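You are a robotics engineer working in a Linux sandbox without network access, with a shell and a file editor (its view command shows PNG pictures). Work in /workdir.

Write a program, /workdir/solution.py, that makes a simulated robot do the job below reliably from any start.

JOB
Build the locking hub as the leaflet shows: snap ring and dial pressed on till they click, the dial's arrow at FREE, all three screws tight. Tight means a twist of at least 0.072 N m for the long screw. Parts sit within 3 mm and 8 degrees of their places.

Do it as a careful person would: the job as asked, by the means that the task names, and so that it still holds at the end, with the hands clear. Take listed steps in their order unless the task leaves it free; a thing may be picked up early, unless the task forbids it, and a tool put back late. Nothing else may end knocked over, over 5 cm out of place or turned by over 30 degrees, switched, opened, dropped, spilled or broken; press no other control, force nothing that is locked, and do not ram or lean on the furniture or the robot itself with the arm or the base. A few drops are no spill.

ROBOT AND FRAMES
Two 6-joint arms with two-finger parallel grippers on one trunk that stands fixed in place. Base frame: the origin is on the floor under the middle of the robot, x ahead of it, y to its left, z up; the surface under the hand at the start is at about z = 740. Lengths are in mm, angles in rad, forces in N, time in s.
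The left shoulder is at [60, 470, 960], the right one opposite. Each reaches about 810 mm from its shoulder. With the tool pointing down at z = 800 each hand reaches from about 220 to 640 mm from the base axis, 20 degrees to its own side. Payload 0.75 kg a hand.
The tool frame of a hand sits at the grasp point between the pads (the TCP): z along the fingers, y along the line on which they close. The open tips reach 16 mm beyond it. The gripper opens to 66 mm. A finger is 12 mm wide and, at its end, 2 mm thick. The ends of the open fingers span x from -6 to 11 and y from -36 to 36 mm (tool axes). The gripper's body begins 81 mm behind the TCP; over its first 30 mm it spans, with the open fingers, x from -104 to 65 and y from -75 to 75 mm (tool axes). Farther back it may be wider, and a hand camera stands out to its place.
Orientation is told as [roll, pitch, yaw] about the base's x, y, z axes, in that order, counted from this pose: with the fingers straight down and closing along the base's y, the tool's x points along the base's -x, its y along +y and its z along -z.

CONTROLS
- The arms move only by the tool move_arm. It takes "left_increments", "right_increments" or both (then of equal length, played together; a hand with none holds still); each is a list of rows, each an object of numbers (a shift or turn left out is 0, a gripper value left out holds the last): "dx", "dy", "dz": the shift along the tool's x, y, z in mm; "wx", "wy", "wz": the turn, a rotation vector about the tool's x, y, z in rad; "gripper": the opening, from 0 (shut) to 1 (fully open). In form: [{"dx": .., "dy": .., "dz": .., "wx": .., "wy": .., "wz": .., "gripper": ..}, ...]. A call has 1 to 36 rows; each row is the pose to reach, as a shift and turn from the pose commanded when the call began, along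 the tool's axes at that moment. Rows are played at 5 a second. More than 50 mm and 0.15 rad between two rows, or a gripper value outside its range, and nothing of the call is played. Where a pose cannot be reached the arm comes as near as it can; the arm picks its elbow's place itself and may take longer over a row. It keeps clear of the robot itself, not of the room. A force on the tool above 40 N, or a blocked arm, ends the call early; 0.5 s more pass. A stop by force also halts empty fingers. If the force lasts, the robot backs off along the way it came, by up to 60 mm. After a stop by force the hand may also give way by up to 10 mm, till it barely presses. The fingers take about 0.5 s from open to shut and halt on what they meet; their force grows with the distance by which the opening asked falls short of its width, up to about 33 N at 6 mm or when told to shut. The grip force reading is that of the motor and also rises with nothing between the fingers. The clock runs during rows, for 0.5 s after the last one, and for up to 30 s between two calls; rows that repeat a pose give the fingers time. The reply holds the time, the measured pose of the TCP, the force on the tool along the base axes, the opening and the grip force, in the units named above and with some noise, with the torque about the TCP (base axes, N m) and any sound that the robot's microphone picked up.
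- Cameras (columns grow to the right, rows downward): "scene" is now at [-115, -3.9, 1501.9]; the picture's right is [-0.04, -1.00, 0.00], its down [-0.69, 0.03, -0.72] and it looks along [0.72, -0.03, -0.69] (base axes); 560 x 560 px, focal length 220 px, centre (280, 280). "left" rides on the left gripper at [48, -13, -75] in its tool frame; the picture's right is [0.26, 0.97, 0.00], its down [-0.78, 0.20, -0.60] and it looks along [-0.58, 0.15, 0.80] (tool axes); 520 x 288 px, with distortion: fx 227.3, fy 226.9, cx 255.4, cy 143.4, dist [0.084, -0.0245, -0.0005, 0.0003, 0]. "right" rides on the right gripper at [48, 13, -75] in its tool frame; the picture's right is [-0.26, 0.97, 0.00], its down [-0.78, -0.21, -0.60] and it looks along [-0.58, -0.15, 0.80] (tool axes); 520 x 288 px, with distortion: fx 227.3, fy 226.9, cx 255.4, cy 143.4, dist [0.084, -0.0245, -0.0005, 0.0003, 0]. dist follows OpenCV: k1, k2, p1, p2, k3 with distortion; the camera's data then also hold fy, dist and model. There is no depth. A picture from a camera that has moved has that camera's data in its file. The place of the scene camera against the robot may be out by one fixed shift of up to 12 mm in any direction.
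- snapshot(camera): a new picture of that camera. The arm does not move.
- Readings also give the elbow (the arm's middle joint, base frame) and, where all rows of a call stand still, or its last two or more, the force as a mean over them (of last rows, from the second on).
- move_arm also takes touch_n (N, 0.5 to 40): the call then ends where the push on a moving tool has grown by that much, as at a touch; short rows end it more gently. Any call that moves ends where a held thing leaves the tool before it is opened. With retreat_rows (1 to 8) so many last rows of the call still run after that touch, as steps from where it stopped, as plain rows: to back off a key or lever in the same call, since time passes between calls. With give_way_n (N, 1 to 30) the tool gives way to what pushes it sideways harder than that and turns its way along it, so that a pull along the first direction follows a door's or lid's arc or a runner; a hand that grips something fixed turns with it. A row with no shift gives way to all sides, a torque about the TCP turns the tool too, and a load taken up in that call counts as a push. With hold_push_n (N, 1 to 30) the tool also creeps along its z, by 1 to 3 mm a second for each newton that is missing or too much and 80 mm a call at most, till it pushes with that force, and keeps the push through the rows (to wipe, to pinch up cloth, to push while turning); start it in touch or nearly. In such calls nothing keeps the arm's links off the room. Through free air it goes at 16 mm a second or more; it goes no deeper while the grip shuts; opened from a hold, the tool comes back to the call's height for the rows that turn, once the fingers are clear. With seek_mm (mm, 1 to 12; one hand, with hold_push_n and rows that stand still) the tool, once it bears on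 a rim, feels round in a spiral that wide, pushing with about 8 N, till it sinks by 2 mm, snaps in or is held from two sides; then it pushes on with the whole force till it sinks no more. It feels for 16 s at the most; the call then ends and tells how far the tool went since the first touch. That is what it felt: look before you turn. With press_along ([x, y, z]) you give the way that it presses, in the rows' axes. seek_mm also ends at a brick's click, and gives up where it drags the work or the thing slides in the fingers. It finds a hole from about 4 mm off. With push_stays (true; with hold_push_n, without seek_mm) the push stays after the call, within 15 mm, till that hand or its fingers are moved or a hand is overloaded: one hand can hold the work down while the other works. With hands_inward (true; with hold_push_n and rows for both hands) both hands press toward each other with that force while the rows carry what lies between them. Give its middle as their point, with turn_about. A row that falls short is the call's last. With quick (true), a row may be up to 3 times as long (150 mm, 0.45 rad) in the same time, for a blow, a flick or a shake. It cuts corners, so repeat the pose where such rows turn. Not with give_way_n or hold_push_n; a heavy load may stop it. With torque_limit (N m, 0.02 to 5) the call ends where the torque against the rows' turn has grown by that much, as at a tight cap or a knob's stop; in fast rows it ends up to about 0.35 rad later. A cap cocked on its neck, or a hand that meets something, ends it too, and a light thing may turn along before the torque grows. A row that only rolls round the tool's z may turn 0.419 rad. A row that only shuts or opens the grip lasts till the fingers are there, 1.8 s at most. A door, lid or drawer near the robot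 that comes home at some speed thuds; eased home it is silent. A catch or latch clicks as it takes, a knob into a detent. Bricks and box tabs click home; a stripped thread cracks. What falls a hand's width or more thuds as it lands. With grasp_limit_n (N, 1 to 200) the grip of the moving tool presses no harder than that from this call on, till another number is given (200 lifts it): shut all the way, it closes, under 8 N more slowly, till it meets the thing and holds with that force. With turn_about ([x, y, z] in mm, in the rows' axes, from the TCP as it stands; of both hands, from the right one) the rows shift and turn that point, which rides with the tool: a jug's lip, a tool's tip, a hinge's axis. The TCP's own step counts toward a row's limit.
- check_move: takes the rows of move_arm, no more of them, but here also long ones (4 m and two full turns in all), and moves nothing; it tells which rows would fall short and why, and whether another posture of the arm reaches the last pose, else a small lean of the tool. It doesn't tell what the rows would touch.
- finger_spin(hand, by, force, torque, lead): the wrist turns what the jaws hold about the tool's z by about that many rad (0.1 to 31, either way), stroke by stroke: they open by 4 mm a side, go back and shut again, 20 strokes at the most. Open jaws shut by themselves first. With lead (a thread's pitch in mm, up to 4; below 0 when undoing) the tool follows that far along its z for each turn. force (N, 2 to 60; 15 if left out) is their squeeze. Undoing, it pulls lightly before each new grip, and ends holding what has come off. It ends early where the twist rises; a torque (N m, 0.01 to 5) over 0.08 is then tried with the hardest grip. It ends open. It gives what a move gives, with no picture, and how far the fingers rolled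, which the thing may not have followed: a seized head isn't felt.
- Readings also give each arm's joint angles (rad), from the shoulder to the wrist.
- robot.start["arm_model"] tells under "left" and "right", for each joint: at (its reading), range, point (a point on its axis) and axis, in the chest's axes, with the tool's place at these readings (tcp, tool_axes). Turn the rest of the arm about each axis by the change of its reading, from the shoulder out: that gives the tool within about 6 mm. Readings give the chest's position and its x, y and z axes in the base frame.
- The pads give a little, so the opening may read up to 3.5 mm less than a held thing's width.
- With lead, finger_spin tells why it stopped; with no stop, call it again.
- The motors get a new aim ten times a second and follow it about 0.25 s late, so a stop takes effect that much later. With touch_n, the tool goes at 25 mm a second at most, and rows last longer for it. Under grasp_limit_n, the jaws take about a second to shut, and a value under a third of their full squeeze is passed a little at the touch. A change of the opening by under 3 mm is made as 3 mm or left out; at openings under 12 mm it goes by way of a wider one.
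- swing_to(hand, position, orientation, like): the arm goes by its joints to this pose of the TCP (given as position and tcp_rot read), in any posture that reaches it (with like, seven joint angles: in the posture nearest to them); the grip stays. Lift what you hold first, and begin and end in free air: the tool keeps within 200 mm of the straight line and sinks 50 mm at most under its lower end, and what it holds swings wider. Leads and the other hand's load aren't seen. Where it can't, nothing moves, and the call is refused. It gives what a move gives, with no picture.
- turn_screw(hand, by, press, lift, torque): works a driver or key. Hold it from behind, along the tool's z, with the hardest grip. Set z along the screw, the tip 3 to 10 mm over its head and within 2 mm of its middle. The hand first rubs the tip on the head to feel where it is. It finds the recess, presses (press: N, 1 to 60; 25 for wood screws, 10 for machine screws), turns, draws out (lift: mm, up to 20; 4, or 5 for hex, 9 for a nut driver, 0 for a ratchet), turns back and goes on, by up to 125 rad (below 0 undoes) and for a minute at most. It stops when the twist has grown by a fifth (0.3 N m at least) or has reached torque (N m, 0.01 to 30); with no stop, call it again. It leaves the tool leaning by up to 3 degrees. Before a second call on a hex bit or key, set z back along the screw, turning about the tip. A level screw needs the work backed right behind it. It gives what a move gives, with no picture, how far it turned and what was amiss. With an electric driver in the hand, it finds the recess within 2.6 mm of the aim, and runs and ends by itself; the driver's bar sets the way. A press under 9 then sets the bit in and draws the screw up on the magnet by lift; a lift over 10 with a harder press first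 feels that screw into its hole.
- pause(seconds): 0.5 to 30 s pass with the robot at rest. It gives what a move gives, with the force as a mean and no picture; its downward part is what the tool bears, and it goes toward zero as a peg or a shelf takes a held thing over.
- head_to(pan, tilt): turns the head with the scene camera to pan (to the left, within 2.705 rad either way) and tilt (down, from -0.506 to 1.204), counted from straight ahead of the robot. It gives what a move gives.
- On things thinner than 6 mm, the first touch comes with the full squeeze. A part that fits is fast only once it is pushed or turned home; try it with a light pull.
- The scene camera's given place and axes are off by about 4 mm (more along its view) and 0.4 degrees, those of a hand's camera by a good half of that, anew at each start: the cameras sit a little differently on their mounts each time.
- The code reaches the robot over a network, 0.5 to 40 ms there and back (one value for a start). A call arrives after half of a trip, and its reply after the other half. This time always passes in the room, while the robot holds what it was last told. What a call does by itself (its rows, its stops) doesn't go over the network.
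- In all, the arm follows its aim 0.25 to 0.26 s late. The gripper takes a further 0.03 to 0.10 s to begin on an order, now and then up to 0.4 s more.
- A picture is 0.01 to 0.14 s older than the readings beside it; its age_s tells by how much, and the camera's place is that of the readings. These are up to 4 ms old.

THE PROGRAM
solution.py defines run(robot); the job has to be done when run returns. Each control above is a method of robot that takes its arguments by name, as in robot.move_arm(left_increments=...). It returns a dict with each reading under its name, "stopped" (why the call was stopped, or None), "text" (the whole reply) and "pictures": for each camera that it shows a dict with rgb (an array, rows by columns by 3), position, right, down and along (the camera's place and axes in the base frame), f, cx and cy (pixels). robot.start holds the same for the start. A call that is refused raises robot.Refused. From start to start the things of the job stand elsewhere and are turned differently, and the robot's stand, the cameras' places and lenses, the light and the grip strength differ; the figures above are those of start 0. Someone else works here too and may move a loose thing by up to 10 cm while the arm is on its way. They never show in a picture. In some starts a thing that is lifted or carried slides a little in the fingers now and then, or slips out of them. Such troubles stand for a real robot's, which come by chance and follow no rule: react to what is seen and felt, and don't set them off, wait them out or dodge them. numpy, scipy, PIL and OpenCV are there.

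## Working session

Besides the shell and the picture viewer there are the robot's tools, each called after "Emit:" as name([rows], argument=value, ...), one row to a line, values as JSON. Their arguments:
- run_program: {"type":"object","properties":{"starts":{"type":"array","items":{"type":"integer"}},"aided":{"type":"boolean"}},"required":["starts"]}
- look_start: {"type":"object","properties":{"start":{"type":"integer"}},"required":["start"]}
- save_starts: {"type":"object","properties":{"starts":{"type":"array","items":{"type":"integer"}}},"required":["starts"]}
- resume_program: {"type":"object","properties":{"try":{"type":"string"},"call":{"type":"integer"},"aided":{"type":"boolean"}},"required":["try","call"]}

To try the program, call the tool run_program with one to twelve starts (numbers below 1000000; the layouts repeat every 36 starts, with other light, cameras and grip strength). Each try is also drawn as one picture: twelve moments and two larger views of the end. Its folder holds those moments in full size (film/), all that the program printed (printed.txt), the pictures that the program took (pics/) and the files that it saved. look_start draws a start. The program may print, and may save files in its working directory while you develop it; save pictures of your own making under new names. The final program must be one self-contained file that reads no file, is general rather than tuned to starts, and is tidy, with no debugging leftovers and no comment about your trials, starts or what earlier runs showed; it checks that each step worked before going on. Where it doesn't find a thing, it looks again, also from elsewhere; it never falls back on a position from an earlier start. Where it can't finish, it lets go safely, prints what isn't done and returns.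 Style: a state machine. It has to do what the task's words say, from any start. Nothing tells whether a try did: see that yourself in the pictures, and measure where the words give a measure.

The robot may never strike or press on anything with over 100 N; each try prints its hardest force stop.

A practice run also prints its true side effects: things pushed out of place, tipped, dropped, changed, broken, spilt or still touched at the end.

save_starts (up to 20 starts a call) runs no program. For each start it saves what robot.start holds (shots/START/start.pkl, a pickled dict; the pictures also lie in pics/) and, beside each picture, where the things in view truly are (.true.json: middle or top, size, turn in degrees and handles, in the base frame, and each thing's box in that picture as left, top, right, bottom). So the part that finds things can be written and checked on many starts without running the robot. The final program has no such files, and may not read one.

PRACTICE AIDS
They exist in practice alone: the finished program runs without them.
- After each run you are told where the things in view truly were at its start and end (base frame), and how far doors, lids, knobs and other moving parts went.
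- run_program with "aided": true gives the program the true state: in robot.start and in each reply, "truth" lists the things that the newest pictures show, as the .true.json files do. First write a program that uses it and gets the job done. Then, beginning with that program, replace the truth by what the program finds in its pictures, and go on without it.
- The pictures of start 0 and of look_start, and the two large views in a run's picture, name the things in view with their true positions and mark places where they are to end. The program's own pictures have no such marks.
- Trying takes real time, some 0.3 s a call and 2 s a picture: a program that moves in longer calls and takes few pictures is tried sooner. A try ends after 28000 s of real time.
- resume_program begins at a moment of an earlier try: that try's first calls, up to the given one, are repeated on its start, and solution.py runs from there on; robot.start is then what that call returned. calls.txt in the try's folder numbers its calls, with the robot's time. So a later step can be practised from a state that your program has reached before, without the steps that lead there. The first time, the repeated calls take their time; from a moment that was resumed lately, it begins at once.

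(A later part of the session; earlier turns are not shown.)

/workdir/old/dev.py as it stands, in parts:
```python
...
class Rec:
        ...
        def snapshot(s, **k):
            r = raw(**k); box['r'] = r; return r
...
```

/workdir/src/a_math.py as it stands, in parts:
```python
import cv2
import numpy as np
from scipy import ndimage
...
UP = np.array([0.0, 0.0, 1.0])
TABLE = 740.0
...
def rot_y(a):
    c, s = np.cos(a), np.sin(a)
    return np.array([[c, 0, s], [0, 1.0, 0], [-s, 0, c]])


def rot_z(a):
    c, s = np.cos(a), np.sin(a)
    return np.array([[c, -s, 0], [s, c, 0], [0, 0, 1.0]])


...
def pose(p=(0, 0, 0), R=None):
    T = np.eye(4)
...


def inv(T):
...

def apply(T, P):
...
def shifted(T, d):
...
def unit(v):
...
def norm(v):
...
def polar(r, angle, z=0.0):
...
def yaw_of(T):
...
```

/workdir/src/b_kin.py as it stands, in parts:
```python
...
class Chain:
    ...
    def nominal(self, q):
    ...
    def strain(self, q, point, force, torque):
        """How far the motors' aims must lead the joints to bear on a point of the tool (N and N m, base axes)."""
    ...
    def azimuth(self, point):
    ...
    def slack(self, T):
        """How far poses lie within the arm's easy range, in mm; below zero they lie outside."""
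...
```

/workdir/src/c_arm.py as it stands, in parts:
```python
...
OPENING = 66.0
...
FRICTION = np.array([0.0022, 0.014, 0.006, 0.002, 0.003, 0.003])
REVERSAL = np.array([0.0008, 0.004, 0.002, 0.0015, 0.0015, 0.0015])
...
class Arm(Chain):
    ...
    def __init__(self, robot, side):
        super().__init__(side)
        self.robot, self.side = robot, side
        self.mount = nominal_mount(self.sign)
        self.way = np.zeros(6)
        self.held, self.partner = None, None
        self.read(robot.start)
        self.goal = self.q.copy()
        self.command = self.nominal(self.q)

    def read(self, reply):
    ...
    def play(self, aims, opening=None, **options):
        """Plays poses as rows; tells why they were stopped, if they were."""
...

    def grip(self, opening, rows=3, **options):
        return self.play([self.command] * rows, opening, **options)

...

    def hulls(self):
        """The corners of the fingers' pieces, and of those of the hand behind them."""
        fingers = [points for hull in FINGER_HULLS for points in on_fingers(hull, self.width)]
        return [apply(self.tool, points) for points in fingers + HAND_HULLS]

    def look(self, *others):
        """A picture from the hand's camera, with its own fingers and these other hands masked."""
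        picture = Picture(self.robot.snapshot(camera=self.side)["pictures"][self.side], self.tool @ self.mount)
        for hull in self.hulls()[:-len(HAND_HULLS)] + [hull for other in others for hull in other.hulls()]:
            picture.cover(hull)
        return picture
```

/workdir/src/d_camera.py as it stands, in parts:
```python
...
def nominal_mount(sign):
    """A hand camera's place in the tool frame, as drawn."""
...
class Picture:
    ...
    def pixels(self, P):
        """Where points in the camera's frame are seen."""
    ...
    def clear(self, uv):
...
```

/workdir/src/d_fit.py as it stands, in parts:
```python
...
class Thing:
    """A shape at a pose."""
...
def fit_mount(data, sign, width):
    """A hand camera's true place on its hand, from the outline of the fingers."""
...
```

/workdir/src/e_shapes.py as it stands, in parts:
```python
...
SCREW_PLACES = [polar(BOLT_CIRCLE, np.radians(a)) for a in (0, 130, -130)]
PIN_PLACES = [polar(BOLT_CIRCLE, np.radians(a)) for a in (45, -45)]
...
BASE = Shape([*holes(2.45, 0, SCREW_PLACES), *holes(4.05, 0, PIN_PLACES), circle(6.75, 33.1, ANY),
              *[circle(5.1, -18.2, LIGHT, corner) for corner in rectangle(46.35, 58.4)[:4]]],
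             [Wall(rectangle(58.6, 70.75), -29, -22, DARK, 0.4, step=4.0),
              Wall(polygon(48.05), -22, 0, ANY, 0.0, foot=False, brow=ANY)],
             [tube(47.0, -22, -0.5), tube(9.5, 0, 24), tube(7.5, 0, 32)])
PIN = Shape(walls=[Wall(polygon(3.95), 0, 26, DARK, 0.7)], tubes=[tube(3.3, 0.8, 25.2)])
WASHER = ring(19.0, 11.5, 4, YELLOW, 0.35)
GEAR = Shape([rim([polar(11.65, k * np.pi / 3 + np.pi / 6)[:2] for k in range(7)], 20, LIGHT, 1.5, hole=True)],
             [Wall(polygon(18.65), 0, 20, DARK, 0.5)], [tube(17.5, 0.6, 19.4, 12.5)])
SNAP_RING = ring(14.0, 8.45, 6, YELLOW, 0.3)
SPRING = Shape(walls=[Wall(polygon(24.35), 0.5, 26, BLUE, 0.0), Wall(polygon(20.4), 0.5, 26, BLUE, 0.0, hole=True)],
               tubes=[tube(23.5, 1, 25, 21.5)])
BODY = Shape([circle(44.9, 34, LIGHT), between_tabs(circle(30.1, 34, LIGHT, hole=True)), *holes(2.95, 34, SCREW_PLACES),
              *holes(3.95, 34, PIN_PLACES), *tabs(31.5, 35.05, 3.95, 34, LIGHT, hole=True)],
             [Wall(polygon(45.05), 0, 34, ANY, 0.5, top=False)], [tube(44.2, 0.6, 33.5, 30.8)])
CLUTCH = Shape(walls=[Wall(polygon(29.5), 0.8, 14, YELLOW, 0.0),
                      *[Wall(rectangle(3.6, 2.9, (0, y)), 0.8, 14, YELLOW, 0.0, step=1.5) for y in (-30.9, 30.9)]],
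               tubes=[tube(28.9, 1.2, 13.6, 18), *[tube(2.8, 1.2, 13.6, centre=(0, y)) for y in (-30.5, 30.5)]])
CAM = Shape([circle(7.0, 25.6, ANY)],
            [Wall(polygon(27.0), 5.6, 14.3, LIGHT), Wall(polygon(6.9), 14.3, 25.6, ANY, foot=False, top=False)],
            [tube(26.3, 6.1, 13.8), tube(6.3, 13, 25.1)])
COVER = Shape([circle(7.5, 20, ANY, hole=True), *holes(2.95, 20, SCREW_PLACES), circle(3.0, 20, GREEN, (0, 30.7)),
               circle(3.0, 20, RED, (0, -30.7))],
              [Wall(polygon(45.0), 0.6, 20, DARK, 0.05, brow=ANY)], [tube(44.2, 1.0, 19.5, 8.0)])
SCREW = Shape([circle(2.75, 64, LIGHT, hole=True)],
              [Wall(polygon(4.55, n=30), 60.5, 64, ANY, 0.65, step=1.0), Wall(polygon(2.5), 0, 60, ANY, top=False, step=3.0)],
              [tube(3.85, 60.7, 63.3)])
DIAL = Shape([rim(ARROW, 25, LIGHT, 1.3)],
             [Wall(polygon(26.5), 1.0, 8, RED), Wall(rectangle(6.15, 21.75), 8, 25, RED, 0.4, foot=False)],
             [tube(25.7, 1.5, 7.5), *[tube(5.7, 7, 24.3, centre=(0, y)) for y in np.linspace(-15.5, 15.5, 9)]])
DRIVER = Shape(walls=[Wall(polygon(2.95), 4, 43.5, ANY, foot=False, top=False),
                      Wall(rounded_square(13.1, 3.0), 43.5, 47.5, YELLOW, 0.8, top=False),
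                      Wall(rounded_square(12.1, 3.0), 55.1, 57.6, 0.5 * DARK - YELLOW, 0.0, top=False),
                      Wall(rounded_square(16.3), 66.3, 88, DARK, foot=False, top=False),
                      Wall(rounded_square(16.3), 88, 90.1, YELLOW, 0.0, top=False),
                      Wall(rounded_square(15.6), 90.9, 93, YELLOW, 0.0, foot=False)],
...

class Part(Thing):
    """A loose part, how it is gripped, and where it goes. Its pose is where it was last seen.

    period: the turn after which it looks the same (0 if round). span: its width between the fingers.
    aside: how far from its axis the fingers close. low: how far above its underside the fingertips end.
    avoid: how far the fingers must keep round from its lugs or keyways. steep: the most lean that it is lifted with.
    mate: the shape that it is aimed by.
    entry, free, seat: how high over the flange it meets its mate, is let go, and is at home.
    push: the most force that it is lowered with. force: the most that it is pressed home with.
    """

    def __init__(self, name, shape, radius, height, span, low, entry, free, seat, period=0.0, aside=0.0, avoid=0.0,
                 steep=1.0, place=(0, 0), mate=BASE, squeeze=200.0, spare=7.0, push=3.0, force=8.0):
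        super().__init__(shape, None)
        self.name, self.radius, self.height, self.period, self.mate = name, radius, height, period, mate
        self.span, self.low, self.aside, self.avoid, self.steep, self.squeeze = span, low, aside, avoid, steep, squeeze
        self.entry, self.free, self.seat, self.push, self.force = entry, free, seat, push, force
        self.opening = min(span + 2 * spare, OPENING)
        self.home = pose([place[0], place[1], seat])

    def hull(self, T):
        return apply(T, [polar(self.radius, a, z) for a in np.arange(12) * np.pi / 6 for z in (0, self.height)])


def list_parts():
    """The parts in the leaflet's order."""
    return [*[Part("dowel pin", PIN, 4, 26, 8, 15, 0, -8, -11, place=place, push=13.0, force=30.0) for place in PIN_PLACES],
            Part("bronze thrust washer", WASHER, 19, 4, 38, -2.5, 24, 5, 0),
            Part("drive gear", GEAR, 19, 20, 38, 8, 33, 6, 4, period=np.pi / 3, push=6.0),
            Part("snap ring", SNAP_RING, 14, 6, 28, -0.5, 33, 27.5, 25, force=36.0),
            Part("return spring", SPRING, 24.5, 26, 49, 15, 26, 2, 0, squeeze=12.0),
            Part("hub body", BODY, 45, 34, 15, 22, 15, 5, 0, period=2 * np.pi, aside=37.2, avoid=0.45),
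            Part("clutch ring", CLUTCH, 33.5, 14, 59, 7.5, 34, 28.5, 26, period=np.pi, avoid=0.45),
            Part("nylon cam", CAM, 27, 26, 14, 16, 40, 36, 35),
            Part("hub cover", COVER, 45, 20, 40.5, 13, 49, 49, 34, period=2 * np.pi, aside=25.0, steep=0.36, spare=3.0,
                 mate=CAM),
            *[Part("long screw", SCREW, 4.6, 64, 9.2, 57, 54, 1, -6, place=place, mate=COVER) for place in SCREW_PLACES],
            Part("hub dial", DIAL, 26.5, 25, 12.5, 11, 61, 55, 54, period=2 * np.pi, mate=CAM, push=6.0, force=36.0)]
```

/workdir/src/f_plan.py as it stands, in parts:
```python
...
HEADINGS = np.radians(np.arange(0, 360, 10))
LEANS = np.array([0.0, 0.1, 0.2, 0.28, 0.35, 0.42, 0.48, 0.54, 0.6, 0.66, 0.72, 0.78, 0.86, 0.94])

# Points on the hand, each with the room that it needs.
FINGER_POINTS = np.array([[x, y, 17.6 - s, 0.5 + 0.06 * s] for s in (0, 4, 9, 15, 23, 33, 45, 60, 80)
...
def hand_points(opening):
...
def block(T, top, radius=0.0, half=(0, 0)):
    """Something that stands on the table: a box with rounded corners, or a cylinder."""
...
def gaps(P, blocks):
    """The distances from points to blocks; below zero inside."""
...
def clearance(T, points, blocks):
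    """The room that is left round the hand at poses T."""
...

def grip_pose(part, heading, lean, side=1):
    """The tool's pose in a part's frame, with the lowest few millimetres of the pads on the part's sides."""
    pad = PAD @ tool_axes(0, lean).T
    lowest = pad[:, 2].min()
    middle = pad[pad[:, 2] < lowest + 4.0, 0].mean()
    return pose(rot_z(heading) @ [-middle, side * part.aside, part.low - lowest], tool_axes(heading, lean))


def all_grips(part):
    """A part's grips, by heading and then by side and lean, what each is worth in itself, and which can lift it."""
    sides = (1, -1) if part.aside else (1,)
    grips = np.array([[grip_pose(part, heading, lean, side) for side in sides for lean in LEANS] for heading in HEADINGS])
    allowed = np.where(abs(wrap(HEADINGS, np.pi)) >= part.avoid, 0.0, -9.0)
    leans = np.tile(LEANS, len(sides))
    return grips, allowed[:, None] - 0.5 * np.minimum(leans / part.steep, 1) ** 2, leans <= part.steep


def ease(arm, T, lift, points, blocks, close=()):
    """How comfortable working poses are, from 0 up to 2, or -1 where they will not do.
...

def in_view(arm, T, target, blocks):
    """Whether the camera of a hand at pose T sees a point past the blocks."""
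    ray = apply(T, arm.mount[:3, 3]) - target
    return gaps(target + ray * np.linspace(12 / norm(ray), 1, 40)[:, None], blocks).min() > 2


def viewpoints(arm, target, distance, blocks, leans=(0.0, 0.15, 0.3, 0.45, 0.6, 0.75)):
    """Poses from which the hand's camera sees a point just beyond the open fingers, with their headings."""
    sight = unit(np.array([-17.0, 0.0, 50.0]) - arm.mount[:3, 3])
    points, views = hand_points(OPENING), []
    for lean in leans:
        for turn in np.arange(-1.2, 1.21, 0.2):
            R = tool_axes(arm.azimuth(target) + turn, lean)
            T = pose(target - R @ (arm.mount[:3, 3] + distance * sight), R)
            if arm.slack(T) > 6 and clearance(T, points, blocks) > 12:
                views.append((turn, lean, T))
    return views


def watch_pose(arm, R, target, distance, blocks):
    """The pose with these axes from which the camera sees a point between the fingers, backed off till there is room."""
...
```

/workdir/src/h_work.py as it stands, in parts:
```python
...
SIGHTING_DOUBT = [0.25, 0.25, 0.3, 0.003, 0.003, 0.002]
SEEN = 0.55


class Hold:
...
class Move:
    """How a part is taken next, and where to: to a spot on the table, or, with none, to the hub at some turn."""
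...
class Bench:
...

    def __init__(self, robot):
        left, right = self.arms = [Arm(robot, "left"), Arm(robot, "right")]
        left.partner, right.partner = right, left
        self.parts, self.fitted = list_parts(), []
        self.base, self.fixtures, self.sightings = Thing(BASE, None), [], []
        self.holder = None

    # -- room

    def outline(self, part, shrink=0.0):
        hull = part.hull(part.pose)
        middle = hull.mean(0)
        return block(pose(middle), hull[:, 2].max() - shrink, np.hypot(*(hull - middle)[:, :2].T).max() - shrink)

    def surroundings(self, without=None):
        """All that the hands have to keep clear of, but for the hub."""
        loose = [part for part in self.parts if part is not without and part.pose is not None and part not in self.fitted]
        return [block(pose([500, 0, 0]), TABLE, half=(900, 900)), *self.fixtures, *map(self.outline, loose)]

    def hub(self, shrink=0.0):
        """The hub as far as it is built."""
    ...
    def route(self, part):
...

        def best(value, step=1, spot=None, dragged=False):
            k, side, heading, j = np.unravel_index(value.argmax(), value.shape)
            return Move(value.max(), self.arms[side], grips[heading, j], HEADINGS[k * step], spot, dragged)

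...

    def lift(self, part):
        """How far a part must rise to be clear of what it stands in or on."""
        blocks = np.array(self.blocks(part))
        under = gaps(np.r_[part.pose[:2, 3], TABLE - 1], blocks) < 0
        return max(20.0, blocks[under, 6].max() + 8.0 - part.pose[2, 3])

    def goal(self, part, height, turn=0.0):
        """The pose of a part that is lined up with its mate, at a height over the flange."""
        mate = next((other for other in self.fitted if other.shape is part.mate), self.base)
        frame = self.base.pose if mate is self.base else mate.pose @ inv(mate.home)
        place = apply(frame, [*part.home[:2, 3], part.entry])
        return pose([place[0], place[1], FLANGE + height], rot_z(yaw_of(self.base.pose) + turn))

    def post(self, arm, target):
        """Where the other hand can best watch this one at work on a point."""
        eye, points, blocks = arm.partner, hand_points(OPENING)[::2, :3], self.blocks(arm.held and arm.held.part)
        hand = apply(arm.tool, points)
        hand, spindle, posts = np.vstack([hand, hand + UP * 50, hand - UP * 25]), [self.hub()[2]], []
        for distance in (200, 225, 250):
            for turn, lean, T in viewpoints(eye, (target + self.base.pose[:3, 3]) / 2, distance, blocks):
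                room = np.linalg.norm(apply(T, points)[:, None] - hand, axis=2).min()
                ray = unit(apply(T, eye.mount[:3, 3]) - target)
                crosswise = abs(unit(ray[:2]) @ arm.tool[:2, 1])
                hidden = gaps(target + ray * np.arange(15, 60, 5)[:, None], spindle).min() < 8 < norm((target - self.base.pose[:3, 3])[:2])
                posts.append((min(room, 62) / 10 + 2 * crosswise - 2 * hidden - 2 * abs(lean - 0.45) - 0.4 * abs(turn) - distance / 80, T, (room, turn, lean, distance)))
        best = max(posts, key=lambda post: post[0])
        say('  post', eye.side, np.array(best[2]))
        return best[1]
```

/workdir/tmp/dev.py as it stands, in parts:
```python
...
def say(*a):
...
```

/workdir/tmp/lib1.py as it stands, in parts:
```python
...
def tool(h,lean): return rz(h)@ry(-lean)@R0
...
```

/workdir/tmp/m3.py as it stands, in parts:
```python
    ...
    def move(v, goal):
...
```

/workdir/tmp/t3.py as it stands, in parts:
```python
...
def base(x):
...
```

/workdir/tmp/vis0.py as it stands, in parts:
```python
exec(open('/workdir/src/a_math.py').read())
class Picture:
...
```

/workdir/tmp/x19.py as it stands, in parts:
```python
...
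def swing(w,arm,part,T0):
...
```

```bash
cd /workdir && cut -c1-230 runs/044_start12/dbg.txt | tail -32; ls runs/044_start12 runs/044_start12/film; tail -15 runs/044_start12/printed.txt | cut -c1-400; python3 tmp/fv.py 44 0,1,2,3,4,5 260 -n
```

```text
  first pic 0 score 0.87 [ 2.   1.1 -0.5  0.4  0.2  0.9] TRUE 531 -299 z745..843 yaw -7 tilt 84
  second pic 1 score [0.79 0.6 ] [-2.2  0.5  1.7  0.3 -0.6  4.2] [ 534.72 -294.49  744.22]
   approach 0 [ 0.54  0.64 -0.76]
  miss [-0.78  0.65  0.06]
  width 35.0 force 32.8
  hand pics [2] part [0.73] hub [] w 35.0 slid [ 0.1  0.8  0.7  0.4  0.  -0.6]
  post left [ 61.7    0.2    0.75 200.  ]
  hub left pic 3 score 0.77 [ 0.63  0.16  0.63 -0.62 -0.58  0.1 ]
  calibrated 12 rms 1.28 [-0.71  0.28  0.22  2.63  0.05  1.38  3.    0.36  6.04] [-1.54  0.17  0.16  4.68  5.13 -1.92 12.51 -1.93  4.46] [447. -65.]
  hand pics [4, 5] part [0.67 0.83] hub [0.   0.78] w 35.0 slid [-1.  -0.5  0.2 -0.2  0.4  0. ]
    off [-3.1 -2.2 70.5 -1.2  0.6 -0. ] cams [-0.8 -1.   1.7 -0.1 -0.1 -0. ] [ 0.  -0.3  0.1  0.  -0.  -0. ] TRUE 484 -71 z838..937 yaw 20 tilt 82
   approach 1 [ 0.53  0.01 -0.57]
    stroke [ 0.32  0.62 -0.86]
  hand pics [6, 7] part [0.71 0.8 ] hub [0.   0.78] w 35.0 slid [ 0.3  0.1 -0.   0.  -0.2  0.1]
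    off [ 0.1  0.4 58.3  0.4  0.1 -0.6] cams [-0.1 -0.6  1.1 -0.1  0.  -0. ] [-0. -0. -0.  0.  0.  0.] TRUE 485 -68 z825..924 yaw 19 tilt 84
    push 0 [ 0.97  1.11 58.07] F [-5. -0.  7.] w 35.0 
    push 3 [ 0.81  1.41 57.77] F [-2. -0.  8.] w 35.0 
    push 6 [ 0.76  1.43 57.73] F [-6.  2. 10.] w 35.0 
0 turn 34 lag -0.5 m [-0.   1.6 -0.2] F [ 2.  0. 12.] tq [-0.1, 0.08, 0.0] w 35.0 z[764.0, 828.0] yaw -71.0 tilt 0 xy [483.0, -65.0] drv z[825.0, 924.0] yaw -75.0 tilt 83 h [[484.0, -64.0, 900.0]] 
1 turn 30 lag -0.6 m [ 0.1  2.4 -0.4] F [ 3.  1. 13.] tq [-0.03, 0.43, 0.07] w 35.0 z[764.0, 828.0] yaw -71.0 tilt 0 xy [483.0, -65.0] drv z[824.0, 924.0] yaw -85.0 tilt 83 h [[485.0, -64.0, 900.0]] 
2 turn 26 lag -0.8 m [ 0.6  2.4 -0.9] F [ 5.  2. 12.] tq [0.11, 0.21, -0.05] w 35.0 z[764.0, 828.0] yaw -70.0 tilt 0 xy [483.0, -65.0] drv z[824.0, 923.0] yaw -89.0 tilt 83 h [[485.0, -63.0, 899.0]] 
3 turn 22 lag -0.1 m [ 0.5  2.5 -1.2] F [ 4.  2. 11.] tq [0.17, 0.19, 0.12] w 35.0 z[764.0, 828.0] yaw -70.0 tilt 0 xy [483.0, -65.0] drv z[824.0, 923.0] yaw -89.0 tilt 83 h [[485.0, -64.0, 899.0]] 
4 turn 18 lag -0.2 m [ 0.9  2.2 -1.1] F [ 2.  1. 14.] tq [-0.11, 0.35, 0.11] w 35.0 z[764.0, 828.0] yaw -70.0 tilt 0 xy [483.0, -65.0] drv z[823.0, 923.0] yaw -94.0 tilt 82 h [[485.0, -64.0, 899.0]] 
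5 turn 14 lag 0.2 m [ 1.1  2.  -1.3] F [ 4.  2. 14.] tq [-0.07, 0.32, 0.17] w 35.0 z[764.0, 828.0] yaw -72.0 tilt 0 xy [483.0, -65.0] drv z[823.0, 923.0] yaw -97.0 tilt 82 h [[485.0, -63.0, 899.0]] 
6 turn 10 lag 0.4 m [ 1.2  1.7 -1.4] F [ 5.  3. 13.] tq [-0.04, 0.22, 0.21] w 35.0 z[764.0, 828.0] yaw -76.0 tilt 0 xy [483.0, -65.0] drv z[823.0, 923.0] yaw -100.0 tilt 82 h [[485.0, -63.0, 899.0]] 
7 turn 6 lag 0.7 m [ 1.8  1.4 -1.4] F [ 3.  2. 12.] tq [-0.04, 0.19, 0.24] w 35.0 z[764.0, 828.0] yaw -80.0 tilt 0 xy [483.0, -65.0] drv z[824.0, 923.0] yaw -101.0 tilt 82 h [[485.0, -63.0, 899.0]] 
8 turn 2 lag 0.9 m [ 1.4  0.7 -1.3] F [ 3.  2. 12.] tq [0.0, 0.12, 0.25] w 35.0 z[764.0, 828.0] yaw -83.0 tilt 0 xy [483.0, -65.0] drv z[824.0, 923.0] yaw -102.0 tilt 82 h [[484.0, -63.0, 899.0]] 
9 turn -2 lag 1.2 m [ 2.   0.8 -1.1] F [ 2.  1. 13.] tq [0.0, 0.08, 0.29] w 35.0 z[764.0, 828.0] yaw -87.0 tilt 0 xy [483.0, -65.0] drv z[824.0, 923.0] yaw -106.0 tilt 82 h [[484.0, -63.0, 899.0]] 
10 turn -6 lag 1.9 m [ 1.7  0.5 -1.1] F [ 1.  0. 10.] tq [0.28, -0.2, 0.42] w 35.0 z[764.0, 828.0] yaw -90.0 tilt 0 xy [483.0, -65.0] drv z[824.0, 923.0] yaw -104.0 tilt 81 h [[484.0, -63.0, 899.0]] 
  hand pics [19, 20] part [0.76 0.81] hub [0.   0.76] w 35.0 slid [ 1.1  1.3  0.   0.9 -0.7 -0.8]
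    off [  1.8  -1.2  74.   -1.6  -1.8 -39.1] cams [ 0.3 -0.4 -0.4  0.1  0.  -0. ] [ 0.2  0.   0.5 -0.   0.   0. ] TRUE 482 -67 z840..940 yaw -3 tilt 82
z[764.0, 828.0] yaw -90.0 tilt 0 xy [483.0, -65.0]
runs/044_start12:
calls.txt
dbg.txt
film
film.png
fits2.pkl
moves.pkl
pics
pics.pkl
printed.txt
solution.py

runs/044_start12/film:
00_396s.png
01_396s.png
02_418s.png
03_418s.png
04_418s.png
05_418s.png
06_441s.png
07_441s.png
08_441s.png
09_441s.png
10_454s.png
11_454s.png
```

View /workdir/tmp/v.png

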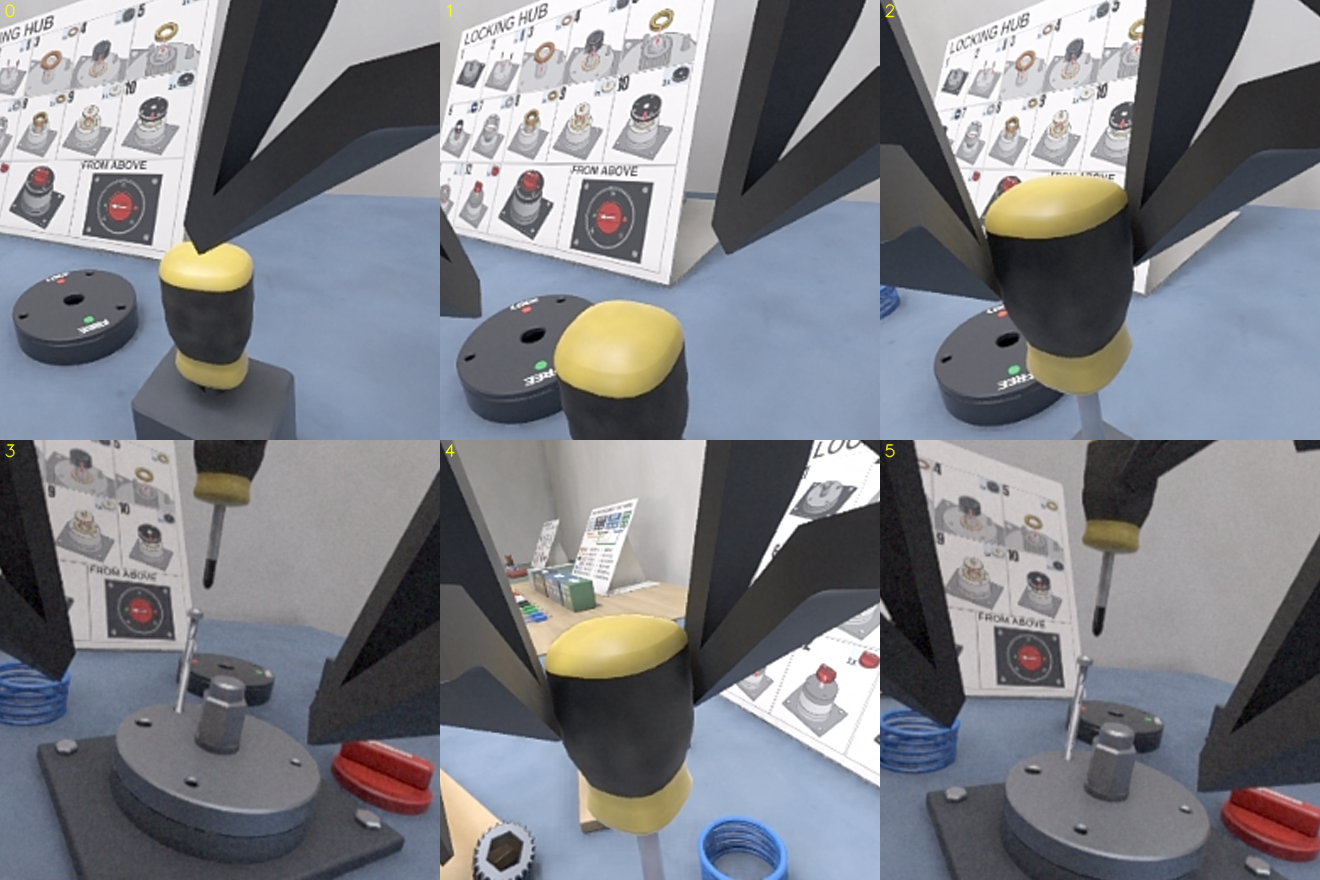

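```bash
cd /workdir && cp -r src old/src_ctx7 && python3 - <<'EOF'
import re
def sub(path, old, new, n=1):
    s=open(path).read(); assert s.count(old)>=1, (path, old); open(path,'w').write(s.replace(old,new,n))

# ---- arm
sub('src/c_arm.py','''    def grip(self, opening, rows=3, **options):''','''    def sweep(self, poses, point, force, **options):
        """Runs through poses while a point of the tool bears on something with this force."""
        aims = []
        for q in map(self.joints, poses):
            self.way, self.goal = np.where(abs(q - self.goal) > REVERSAL, np.sign(q - self.goal), self.way), q
            aims.append(self.nominal(q + FRICTION * self.way + self.strain(q, point, force, np.zeros(3))))
        return self.play(aims, **options)

    def grip(self, opening, rows=3, **options):''')
sub('src/c_arm.py','''    def hulls(self):''','''    def holds(self):
        """Whether the part that was taken is still between the fingers."""
        return bool(self.held) and abs(self.width - self.held.width) < 2.0 + 0.1 * self.held.width

    def sees(self, T, P):
        """Which points the camera would see past the open fingers from pose T."""
        return self.blank.clear(self.blank.pixels(apply(inv(T @ self.mount), P)))

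    def hulls(self):''')
sub('src/c_arm.py','''        self.mount = nominal_mount(self.sign)
        self.way = np.zeros(6)
        self.held, self.partner = None, None
        self.read(robot.start)
''','''        self.mount, self.blank = nominal_mount(self.sign), None
        self.way = np.zeros(6)
        self.held, self.partner = None, None
        self.read(robot.start)
''')
sub('src/c_arm.py','''    def look(self, *others):''','''    def learn_camera(self):
        """Measures how the camera sits on the hand, by the open fingers in its picture."""
        score, mount = fit_mount(self.robot.snapshot(camera=self.side)["pictures"][self.side], self.sign, self.width)
        say('mount', self.side, round(score, 2))
        if score > 0.5:
            self.mount = mount
        self.blank = self.look()
        return score > 0.5

    def look(self, *others):''')

# ---- plan
s=open('src/f_plan.py').read()
a=s.index('def in_view('); b=s.index('def viewpoints(')
s=s[:a]+'''def longest_arc(arm, poses, points, blocks):
    """The longest run of these poses that an arm can pass through."""
    runs, count = ndimage.label((arm.slack(poses) > 4) & (clearance(poses, points, blocks) > 0))
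    return max([poses[runs == k + 1] for k in range(count)], key=len, default=poses[:0])


class Clutter(Thing):
    """Blocks, as something that hides other things in a picture."""

    def __init__(self, blocks):
        super().__init__(self, np.eye(4))
        self.blocks = np.array(blocks)

    def hides(self, P, eye):
        near = self.blocks[gaps(P.mean(0), self.blocks) < 140] if len(P) else []
        if not len(near):
            return np.zeros(len(P), bool)
        return gaps(P[:, None] + unit(eye - P)[:, None] * np.arange(1.4, 9.0, 0.6)[:, None] ** 2, near).min((1, 2)) < -1


'''+s[b:]
s=s.replace('''def all_grips(part):''','''def swing(arm, part, T, lean):
    """The tool's poses as it turns clockwise about an upright part at pose T, gripping it with this lean."""
    start = arm.azimuth(T[:3, 3]) - yaw_of(T)
    return np.array([T @ pose(R=rot_z(start + turn)) for turn in np.arange(2.4, -2.4, -SWING_STEP)]) @ grip_pose(part, 0, lean)


def all_grips(part):''')
s=s.replace('''LEANS = np.array([0.0, 0.1, 0.2, 0.28, 0.35, 0.42, 0.48, 0.54, 0.6, 0.66, 0.72, 0.78, 0.86, 0.94])
''','''LEANS = np.array([0.0, 0.1, 0.2, 0.28, 0.35, 0.42, 0.48, 0.54, 0.6, 0.66, 0.72, 0.78, 0.86, 0.94])
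SWING_STEP = 0.06
''')
s=s.replace('''def grip_pose(part, heading, lean, side=1):
    """The tool's pose in a part's frame, with the lowest few millimetres of the pads on the part's sides."""''','''def grip_pose(part, heading, lean, side=1):
    """The tool's pose in a part's frame, with the lowest few millimetres of the pads on the part's sides."""''')
open('src/f_plan.py','w').write(s)

# ---- parts
s=open('src/e_shapes.py').read()
a=s.index('class Part(Thing):')
s=s[:a]+'''class Part(Thing):
    """A loose part, how it is gripped, and where it goes. Its pose is where it was last seen.

    period: the turn after which it looks the same (0 if round). span: its width between the fingers.
    aside: how far from its axis the fingers close. low: how far above its underside the fingertips end.
    avoid: how far the fingers must keep round from its lugs or keyways. steep: the most lean that it is lifted with.
    mate: the shape that it is aimed by. play: how far off its mate's axis it may be when it is lowered.
    entry, free, seat: how high over the flange it meets its mate, is let go, and is at home.
    push: the most force that it is lowered with. force: the most that it is pressed home with, if it has to be.
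    """

    def __init__(self, name, shape, radius, height, span, low, entry, free, seat, period=0.0, aside=0.0, avoid=0.0,
                 steep=1.0, place=(0, 0), mate=BASE, play=1.7, squeeze=200.0, spare=7.0, push=3.0, force=0.0):
        super().__init__(shape, None)
        self.name, self.radius, self.height, self.period, self.mate = name, radius, height, period, mate
        self.span, self.low, self.aside, self.avoid, self.steep, self.squeeze = span, low, aside, avoid, steep, squeeze
        self.entry, self.free, self.seat, self.play, self.push, self.force = entry, free, seat, play, push, force
        self.opening = min(span + 2 * spare, OPENING)
        self.home = pose([place[0], place[1], seat])
        self.pressed = False

    def hull(self, T):
        return apply(T, [polar(self.radius, a, z) for a in np.arange(12) * np.pi / 6 for z in (0, self.height)])


class Screw(Part):
    """owed: the turning that the fingers still have to give it. untried: the turns that its recess may have."""

    TURNS = np.arange(18) * np.pi / 36

    def __init__(self, place):
        super().__init__("long screw", SCREW, 4.6, 64, 9.2, 57.5, 54, 4, -6, place=place, mate=COVER, push=6.0)
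        self.owed, self.untried, self.tight = 15 * np.pi, np.ones(18, bool), False

    def tried_by(self, first, sweep):
        """The turns of the recess at which a driver takes hold and still has room to twist, as it sweeps clockwise."""
        return (first - self.TURNS) % (np.pi / 2) < sweep - 0.4


def list_parts():
    """The parts in the leaflet's order."""
    return [*[Part("dowel pin", PIN, 4, 26, 8, 15, 0, -8, -11, place=place, play=1.3, push=13.0, force=30.0)
              for place in PIN_PLACES],
            Part("bronze thrust washer", WASHER, 19, 4, 38, -2.5, 24, 5, 0),
            Part("drive gear", GEAR, 19, 20, 38, 8, 33, 6, 4, period=np.pi / 3, push=6.0),
            Part("snap ring", SNAP_RING, 14, 6, 28, -0.5, 33, 27.5, 25, force=36.0),
            Part("return spring", SPRING, 24.5, 26, 49, 15, 26, 2, 0, play=4.0, squeeze=12.0),
            Part("hub body", BODY, 45, 34, 15, 22, 15, 5, 0, period=2 * np.pi, aside=37.2, avoid=0.45),
            Part("clutch ring", CLUTCH, 33.5, 14, 59, 7.5, 34, 28.5, 26, period=np.pi, avoid=0.45),
            Part("nylon cam", CAM, 27, 26, 14, 16, 40, 36, 35),
            Part("hub cover", COVER, 45, 20, 40.5, 13, 49, 49, 34, period=2 * np.pi, aside=25.0, steep=0.36, spare=3.0,
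                 mate=CAM, play=0.9),
            *map(Screw, SCREW_PLACES),
            Part("hub dial", DIAL, 26.5, 25, 53, 2.5, 61, 57, 54, period=2 * np.pi, mate=CAM, spare=6.0, force=36.0)]


def make_driver():
    return Part("stubby screwdriver", DRIVER, 18, 95, 34, 68, 58, 56, 56, period=np.pi / 2)
'''
open('src/e_shapes.py','w').write(s)
EOF
python3 - <<'EOF'
s=open('/workdir/src/h_work.py').read()
def sub(old,new):
    global s
    assert s.count(old)==1,old; s=s.replace(old,new)
sub('''        self.parts, self.fitted = list_parts(), []
        self.base, self.fixtures, self.sightings = Thing(BASE, None), [], []
        self.holder = None
''','''        self.parts, self.driver, self.fitted = list_parts(), make_driver(), []
        self.base, self.fixtures, self.sightings = Thing(BASE, None), [], []
        self.setbacks, self.chance = 0, np.random.default_rng(0)
''')
sub('''        loose = [part for part in self.parts if part is not without and part.pose is not None and part not in self.fitted]
        return [block(pose([500, 0, 0]), TABLE, half=(900, 900)), *self.fixtures, *map(self.outline, loose)]
''','''        loose = [part for part in self.loose() if part is not without and part.pose is not None]
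        return [block(pose([500, 0, 0]), TABLE, half=(900, 900)), *self.fixtures, *map(self.outline, loose)]
''')
sub('''    # -- room
''','''    def loose(self):
        return [part for part in (*self.parts, self.driver) if part not in self.fitted]

    def whim(self, shape=()):
        """Something to add to the worth of choices, so that after a setback another one gets its turn."""
        return self.chance.normal(0, min(0.06 * self.setbacks, 0.25), shape)

    # -- room
''')
sub('''        def best(value, step=1, spot=None, dragged=False):
''','''        def best(value, step=1, spot=None, dragged=False):
            value = value + self.whim(value.shape) / 2 + self.whim((2, 1, 1))
''')
sub('''    def lift(self, part):''','''    def finger_stroke(self, screw):
        """The hand and the poses with which the fingers turn a screw farthest in one stroke."""
        T = shifted(self.goal(screw, screw.seat), UP * (60.0 - screw.low))
        points, blocks = hand_points(FINGER_GAP), self.surroundings()
        strokes = [(arm, lean, longest_arc(arm, swing(arm, screw, T, lean), points, blocks))
                   for arm in self.arms for lean in LEANS[2:]]
        arm, _, poses = max(strokes, key=lambda stroke: min(SWING_STEP * len(stroke[2]), 2.0) - stroke[1] + self.whim())
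        say('  stroke', arm.side, 'lean', _, 'span', round(np.degrees(SWING_STEP * len(poses))))
        return arm, poses[max(len(poses) // 2 - 18, 0):][:36]

    def driver_grip(self, screws):
        """The grip on the driver with which it can try these screws at most turns of their recesses."""
        driver, blocks, moves = self.driver, self.surroundings(self.driver), []
        for arm in self.arms:
            for lean in np.arange(0.3, 1.21, 0.1):
                grips = np.array([grip_pose(driver, heading, lean) for heading in HEADINGS])
                comfort = ease(arm, driver.pose @ grips, 50, hand_points(driver.opening), blocks, self.hub())
                arcs = [longest_arc(arm, swing(arm, driver, self.goal(screw, driver.entry + 5), lean),
                                    hand_points(driver.span), blocks) for screw in screws]
                for grip, value in zip(grips[comfort > 0], comfort[comfort > 0]):
                    share = sum(screw.tried_by(yaw_of(arc[0] @ inv(grip)), SWING_STEP * len(arc))[screw.untried].mean()
                                for screw, arc in zip(screws, arcs) if len(arc))
                    spare = sum(min(SWING_STEP * len(arc), 2.1) for arc in arcs) / len(arcs)
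                    moves.append(Move(share + 0.3 * spare + 0.3 * value - 0.5 * lean + self.whim(), arm, grip, 0.0))
        return max(moves, key=lambda move: move.worth, default=Move(-9, None, None, 0.0))

    def lift(self, part):''')
sub('''    def goal(self, part, height, turn=0.0):
        """The pose of a part that is lined up with its mate, at a height over the flange."""
        mate = next((other for other in self.fitted if other.shape is part.mate), self.base)
''','''    def goal(self, part, height, turn=0.0):
        """The pose of a part that is lined up with its mate, at a height over the flange."""
        mate = next((other for other in self.fitted if other.shape is part.mate), self.base)
''')
a=s.index('    def post(self, arm, target):')
s=s[:a]+'''    def vantage(self, arm, part, R):
        """A pose with about these axes from which the hand's camera sees a part well, a little from the side."""
        blocks, clutter, hull = self.blocks(), Clutter(self.blocks(part)), part.hull(part.pose)
        P = np.vstack([hull[1::2], 0.3 * hull[::2] + 0.7 * hull[1::2], 0.7 * hull[::2] + 0.3 * hull[1::2]])
        top, views = apply(part.pose, [0, 0, 0.8 * part.height]), []
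        for turn, nod, side, ahead in product((0, 0.5, -0.5), (0, 0.3, 0.55), (45, -45), (0, 14)):
            axes = rot_z(turn) @ R @ rot_y(nod)
            T = watch_pose(arm, axes, top + axes @ [-ahead, side, 0], 135 + part.radius, blocks)
            seen = np.mean([arm.sees(T, P + shift) for shift in 5 * np.vstack([np.eye(3), -np.eye(3)])], 0)
            seen = (seen * ~clutter.hides(P, apply(T, arm.mount[:3, 3]))).mean()
            views.append((4 * seen + 0.1 * min(arm.slack(T), 0) - abs(turn) - 0.8 * nod - T[2, 3] / 100 + 3 * self.whim(), T))
        return max(views, key=lambda view: view[0])[1]

    def posts(self, arm, target):
        """Where the other hand can best watch this one at work on a point, and where from another side."""
        eye, points, blocks = arm.partner, hand_points(OPENING)[::2, :3], self.blocks(arm.held and arm.held.part)
        hand = apply(arm.tool, points)
        hand, spindle, posts = np.vstack([hand, hand + UP * 50, hand - UP * 25]), [self.hub()[2]], []
        for distance in (200, 225, 250):
            for turn, lean, T in viewpoints(eye, (target + self.base.pose[:3, 3]) / 2, distance, blocks):
                room = np.linalg.norm(apply(T, points)[:, None] - hand, axis=2).min()
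                ray = unit(apply(T, eye.mount[:3, 3]) - target)
                crosswise = abs(unit(ray[:2]) @ arm.tool[:2, 1])
                hidden = gaps(target + ray * np.arange(15, 60, 5)[:, None], spindle).min() < 8 < norm((target - self.base.pose[:3, 3])[:2])
                worth = min(room, 62) / 10 + 2 * crosswise - 2 * hidden - 2 * abs(lean - 0.45) - 0.4 * abs(turn) - distance / 80
                posts.append((worth + 3 * self.whim(), ray, T))
        _, first_ray, first = max(posts, key=lambda post: post[0])
        return [first, max(posts, key=lambda post: post[0] + 8 * min(norm(post[1] - first_ray), 0.7))[2]]
'''
s=s.replace('''SEEN = 0.55
''','''SEEN = 0.55
FINGER_GAP = 17.0
''')
open('/workdir/src/h_work.py','w').write(s)
s=open('/workdir/src/a_math.py').read()
s=s.replace('import cv2\n','from itertools import product\n\nimport cv2\n',1)
open('/workdir/src/a_math.py','w').write(s)
EOF
```

```text
(no output)
```

```bash
cd /workdir && grep -h "heard\|STOPPED" runs/0[34]*/dbg.txt | cut -c1-200 | sed 's/\[[0-9]*\]//' | awk '{$1=$1};1' | cut -c1-150 | grep -o "heard.*\|STOPPED.*" | sort | uniq -c | sort -rn | head -20; grep -h -i "torque\|twist" runs/040_start1/dbg.txt | head -8 | cut -c1-260
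```

```text
     10 STOPPED: stopped in row 3 (left hand): the torque grew by the amount asked; the commanded pose is now the measured one
      7 STOPPED: stopped in row 6 (right hand): the held thing left the tool; the commanded pose is now the measured one
      6 STOPPED: the jaws are shut, and hold nothing
      3 STOPPED: stopped in row 5 (right hand): the held thing left the tool; the commanded pose is now the measured one
      2 heard: snap
      2 STOPPED: stopped in row 9 (left hand): the torque grew by the amount asked; the commanded pose is now the measured one
      2 STOPPED: stopped in row 4 (right hand): the held thing left the tool; the commanded pose is now the measured one
      1 heard: snap | stopped in row 2 (left hand): the force on the tool passed its limit at 40 N (the read
      1 heard: snap | stopped in row 2 (left hand): the force on the tool passed its lim
      1 STOPPED: the twist at the wrist rose to the torque asked for
      1 STOPPED: the grip shut on nothing
      1 STOPPED: stopped in row 8 (left hand): the force on the tool passed its limit at 50 N (the readings are from after the stop); the commanded pose is no
      1 STOPPED: stopped in row 5 (left hand): the torque grew by the amount asked; the commanded pose is now the measured one
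      1 STOPPED: stopped in row 2 (left hand): the torque grew by the amount asked; the commanded pose is now the measured one
      1 STOPPED: stopped in row 2 (left hand): the force on the tool passed its limit at 40 N (the readings are from after the stop); the commanded pose is no
      1 STOPPED: stopped in row 19 (right hand): the held thing left the tool; the commanded pose is now the measured one
  [148] STOPPED: stopped in row 3 (left hand): the torque grew by the amount asked; the commanded pose is now the measured one
0.02 m0 [ 0.3 -0.5 -1.3] w 7.8 7.8 turned 0.02 tq -0.01 -0.06 STOP stopped in row 3 (left hand): the torque grew by the amount asked; the commanded pose is now the measured one
  [156] STOPPED: stopped in row 3 (left hand): the torque grew by the amount asked; the commanded pose is now the measured one
0.03 m0 [-0.1  0.1  0.3] w 7.4 7.4 turned 0.01 tq -0.02 -0.02 STOP stopped in row 3 (left hand): the torque grew by the amount asked; the commanded pose is now the measured one
  [164] STOPPED: stopped in row 3 (left hand): the torque grew by the amount asked; the commanded pose is now the measured one
0.04 m0 [ 0.6 -0.3  1.5] w 7.4 7.6 turned 0.02 tq 0.04 -0.01 STOP stopped in row 3 (left hand): the torque grew by the amount asked; the commanded pose is now the measured one
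  [174] STOPPED: stopped in row 3 (left hand): the torque grew by the amount asked; the commanded pose is now the measured one
0.05 m0 [0.7 0.6 1.6] w 7.4 7.2 turned 0.07 tq 0.06 -0.04 STOP stopped in row 3 (left hand): the torque grew by the amount asked; the commanded pose is now the measured one
```

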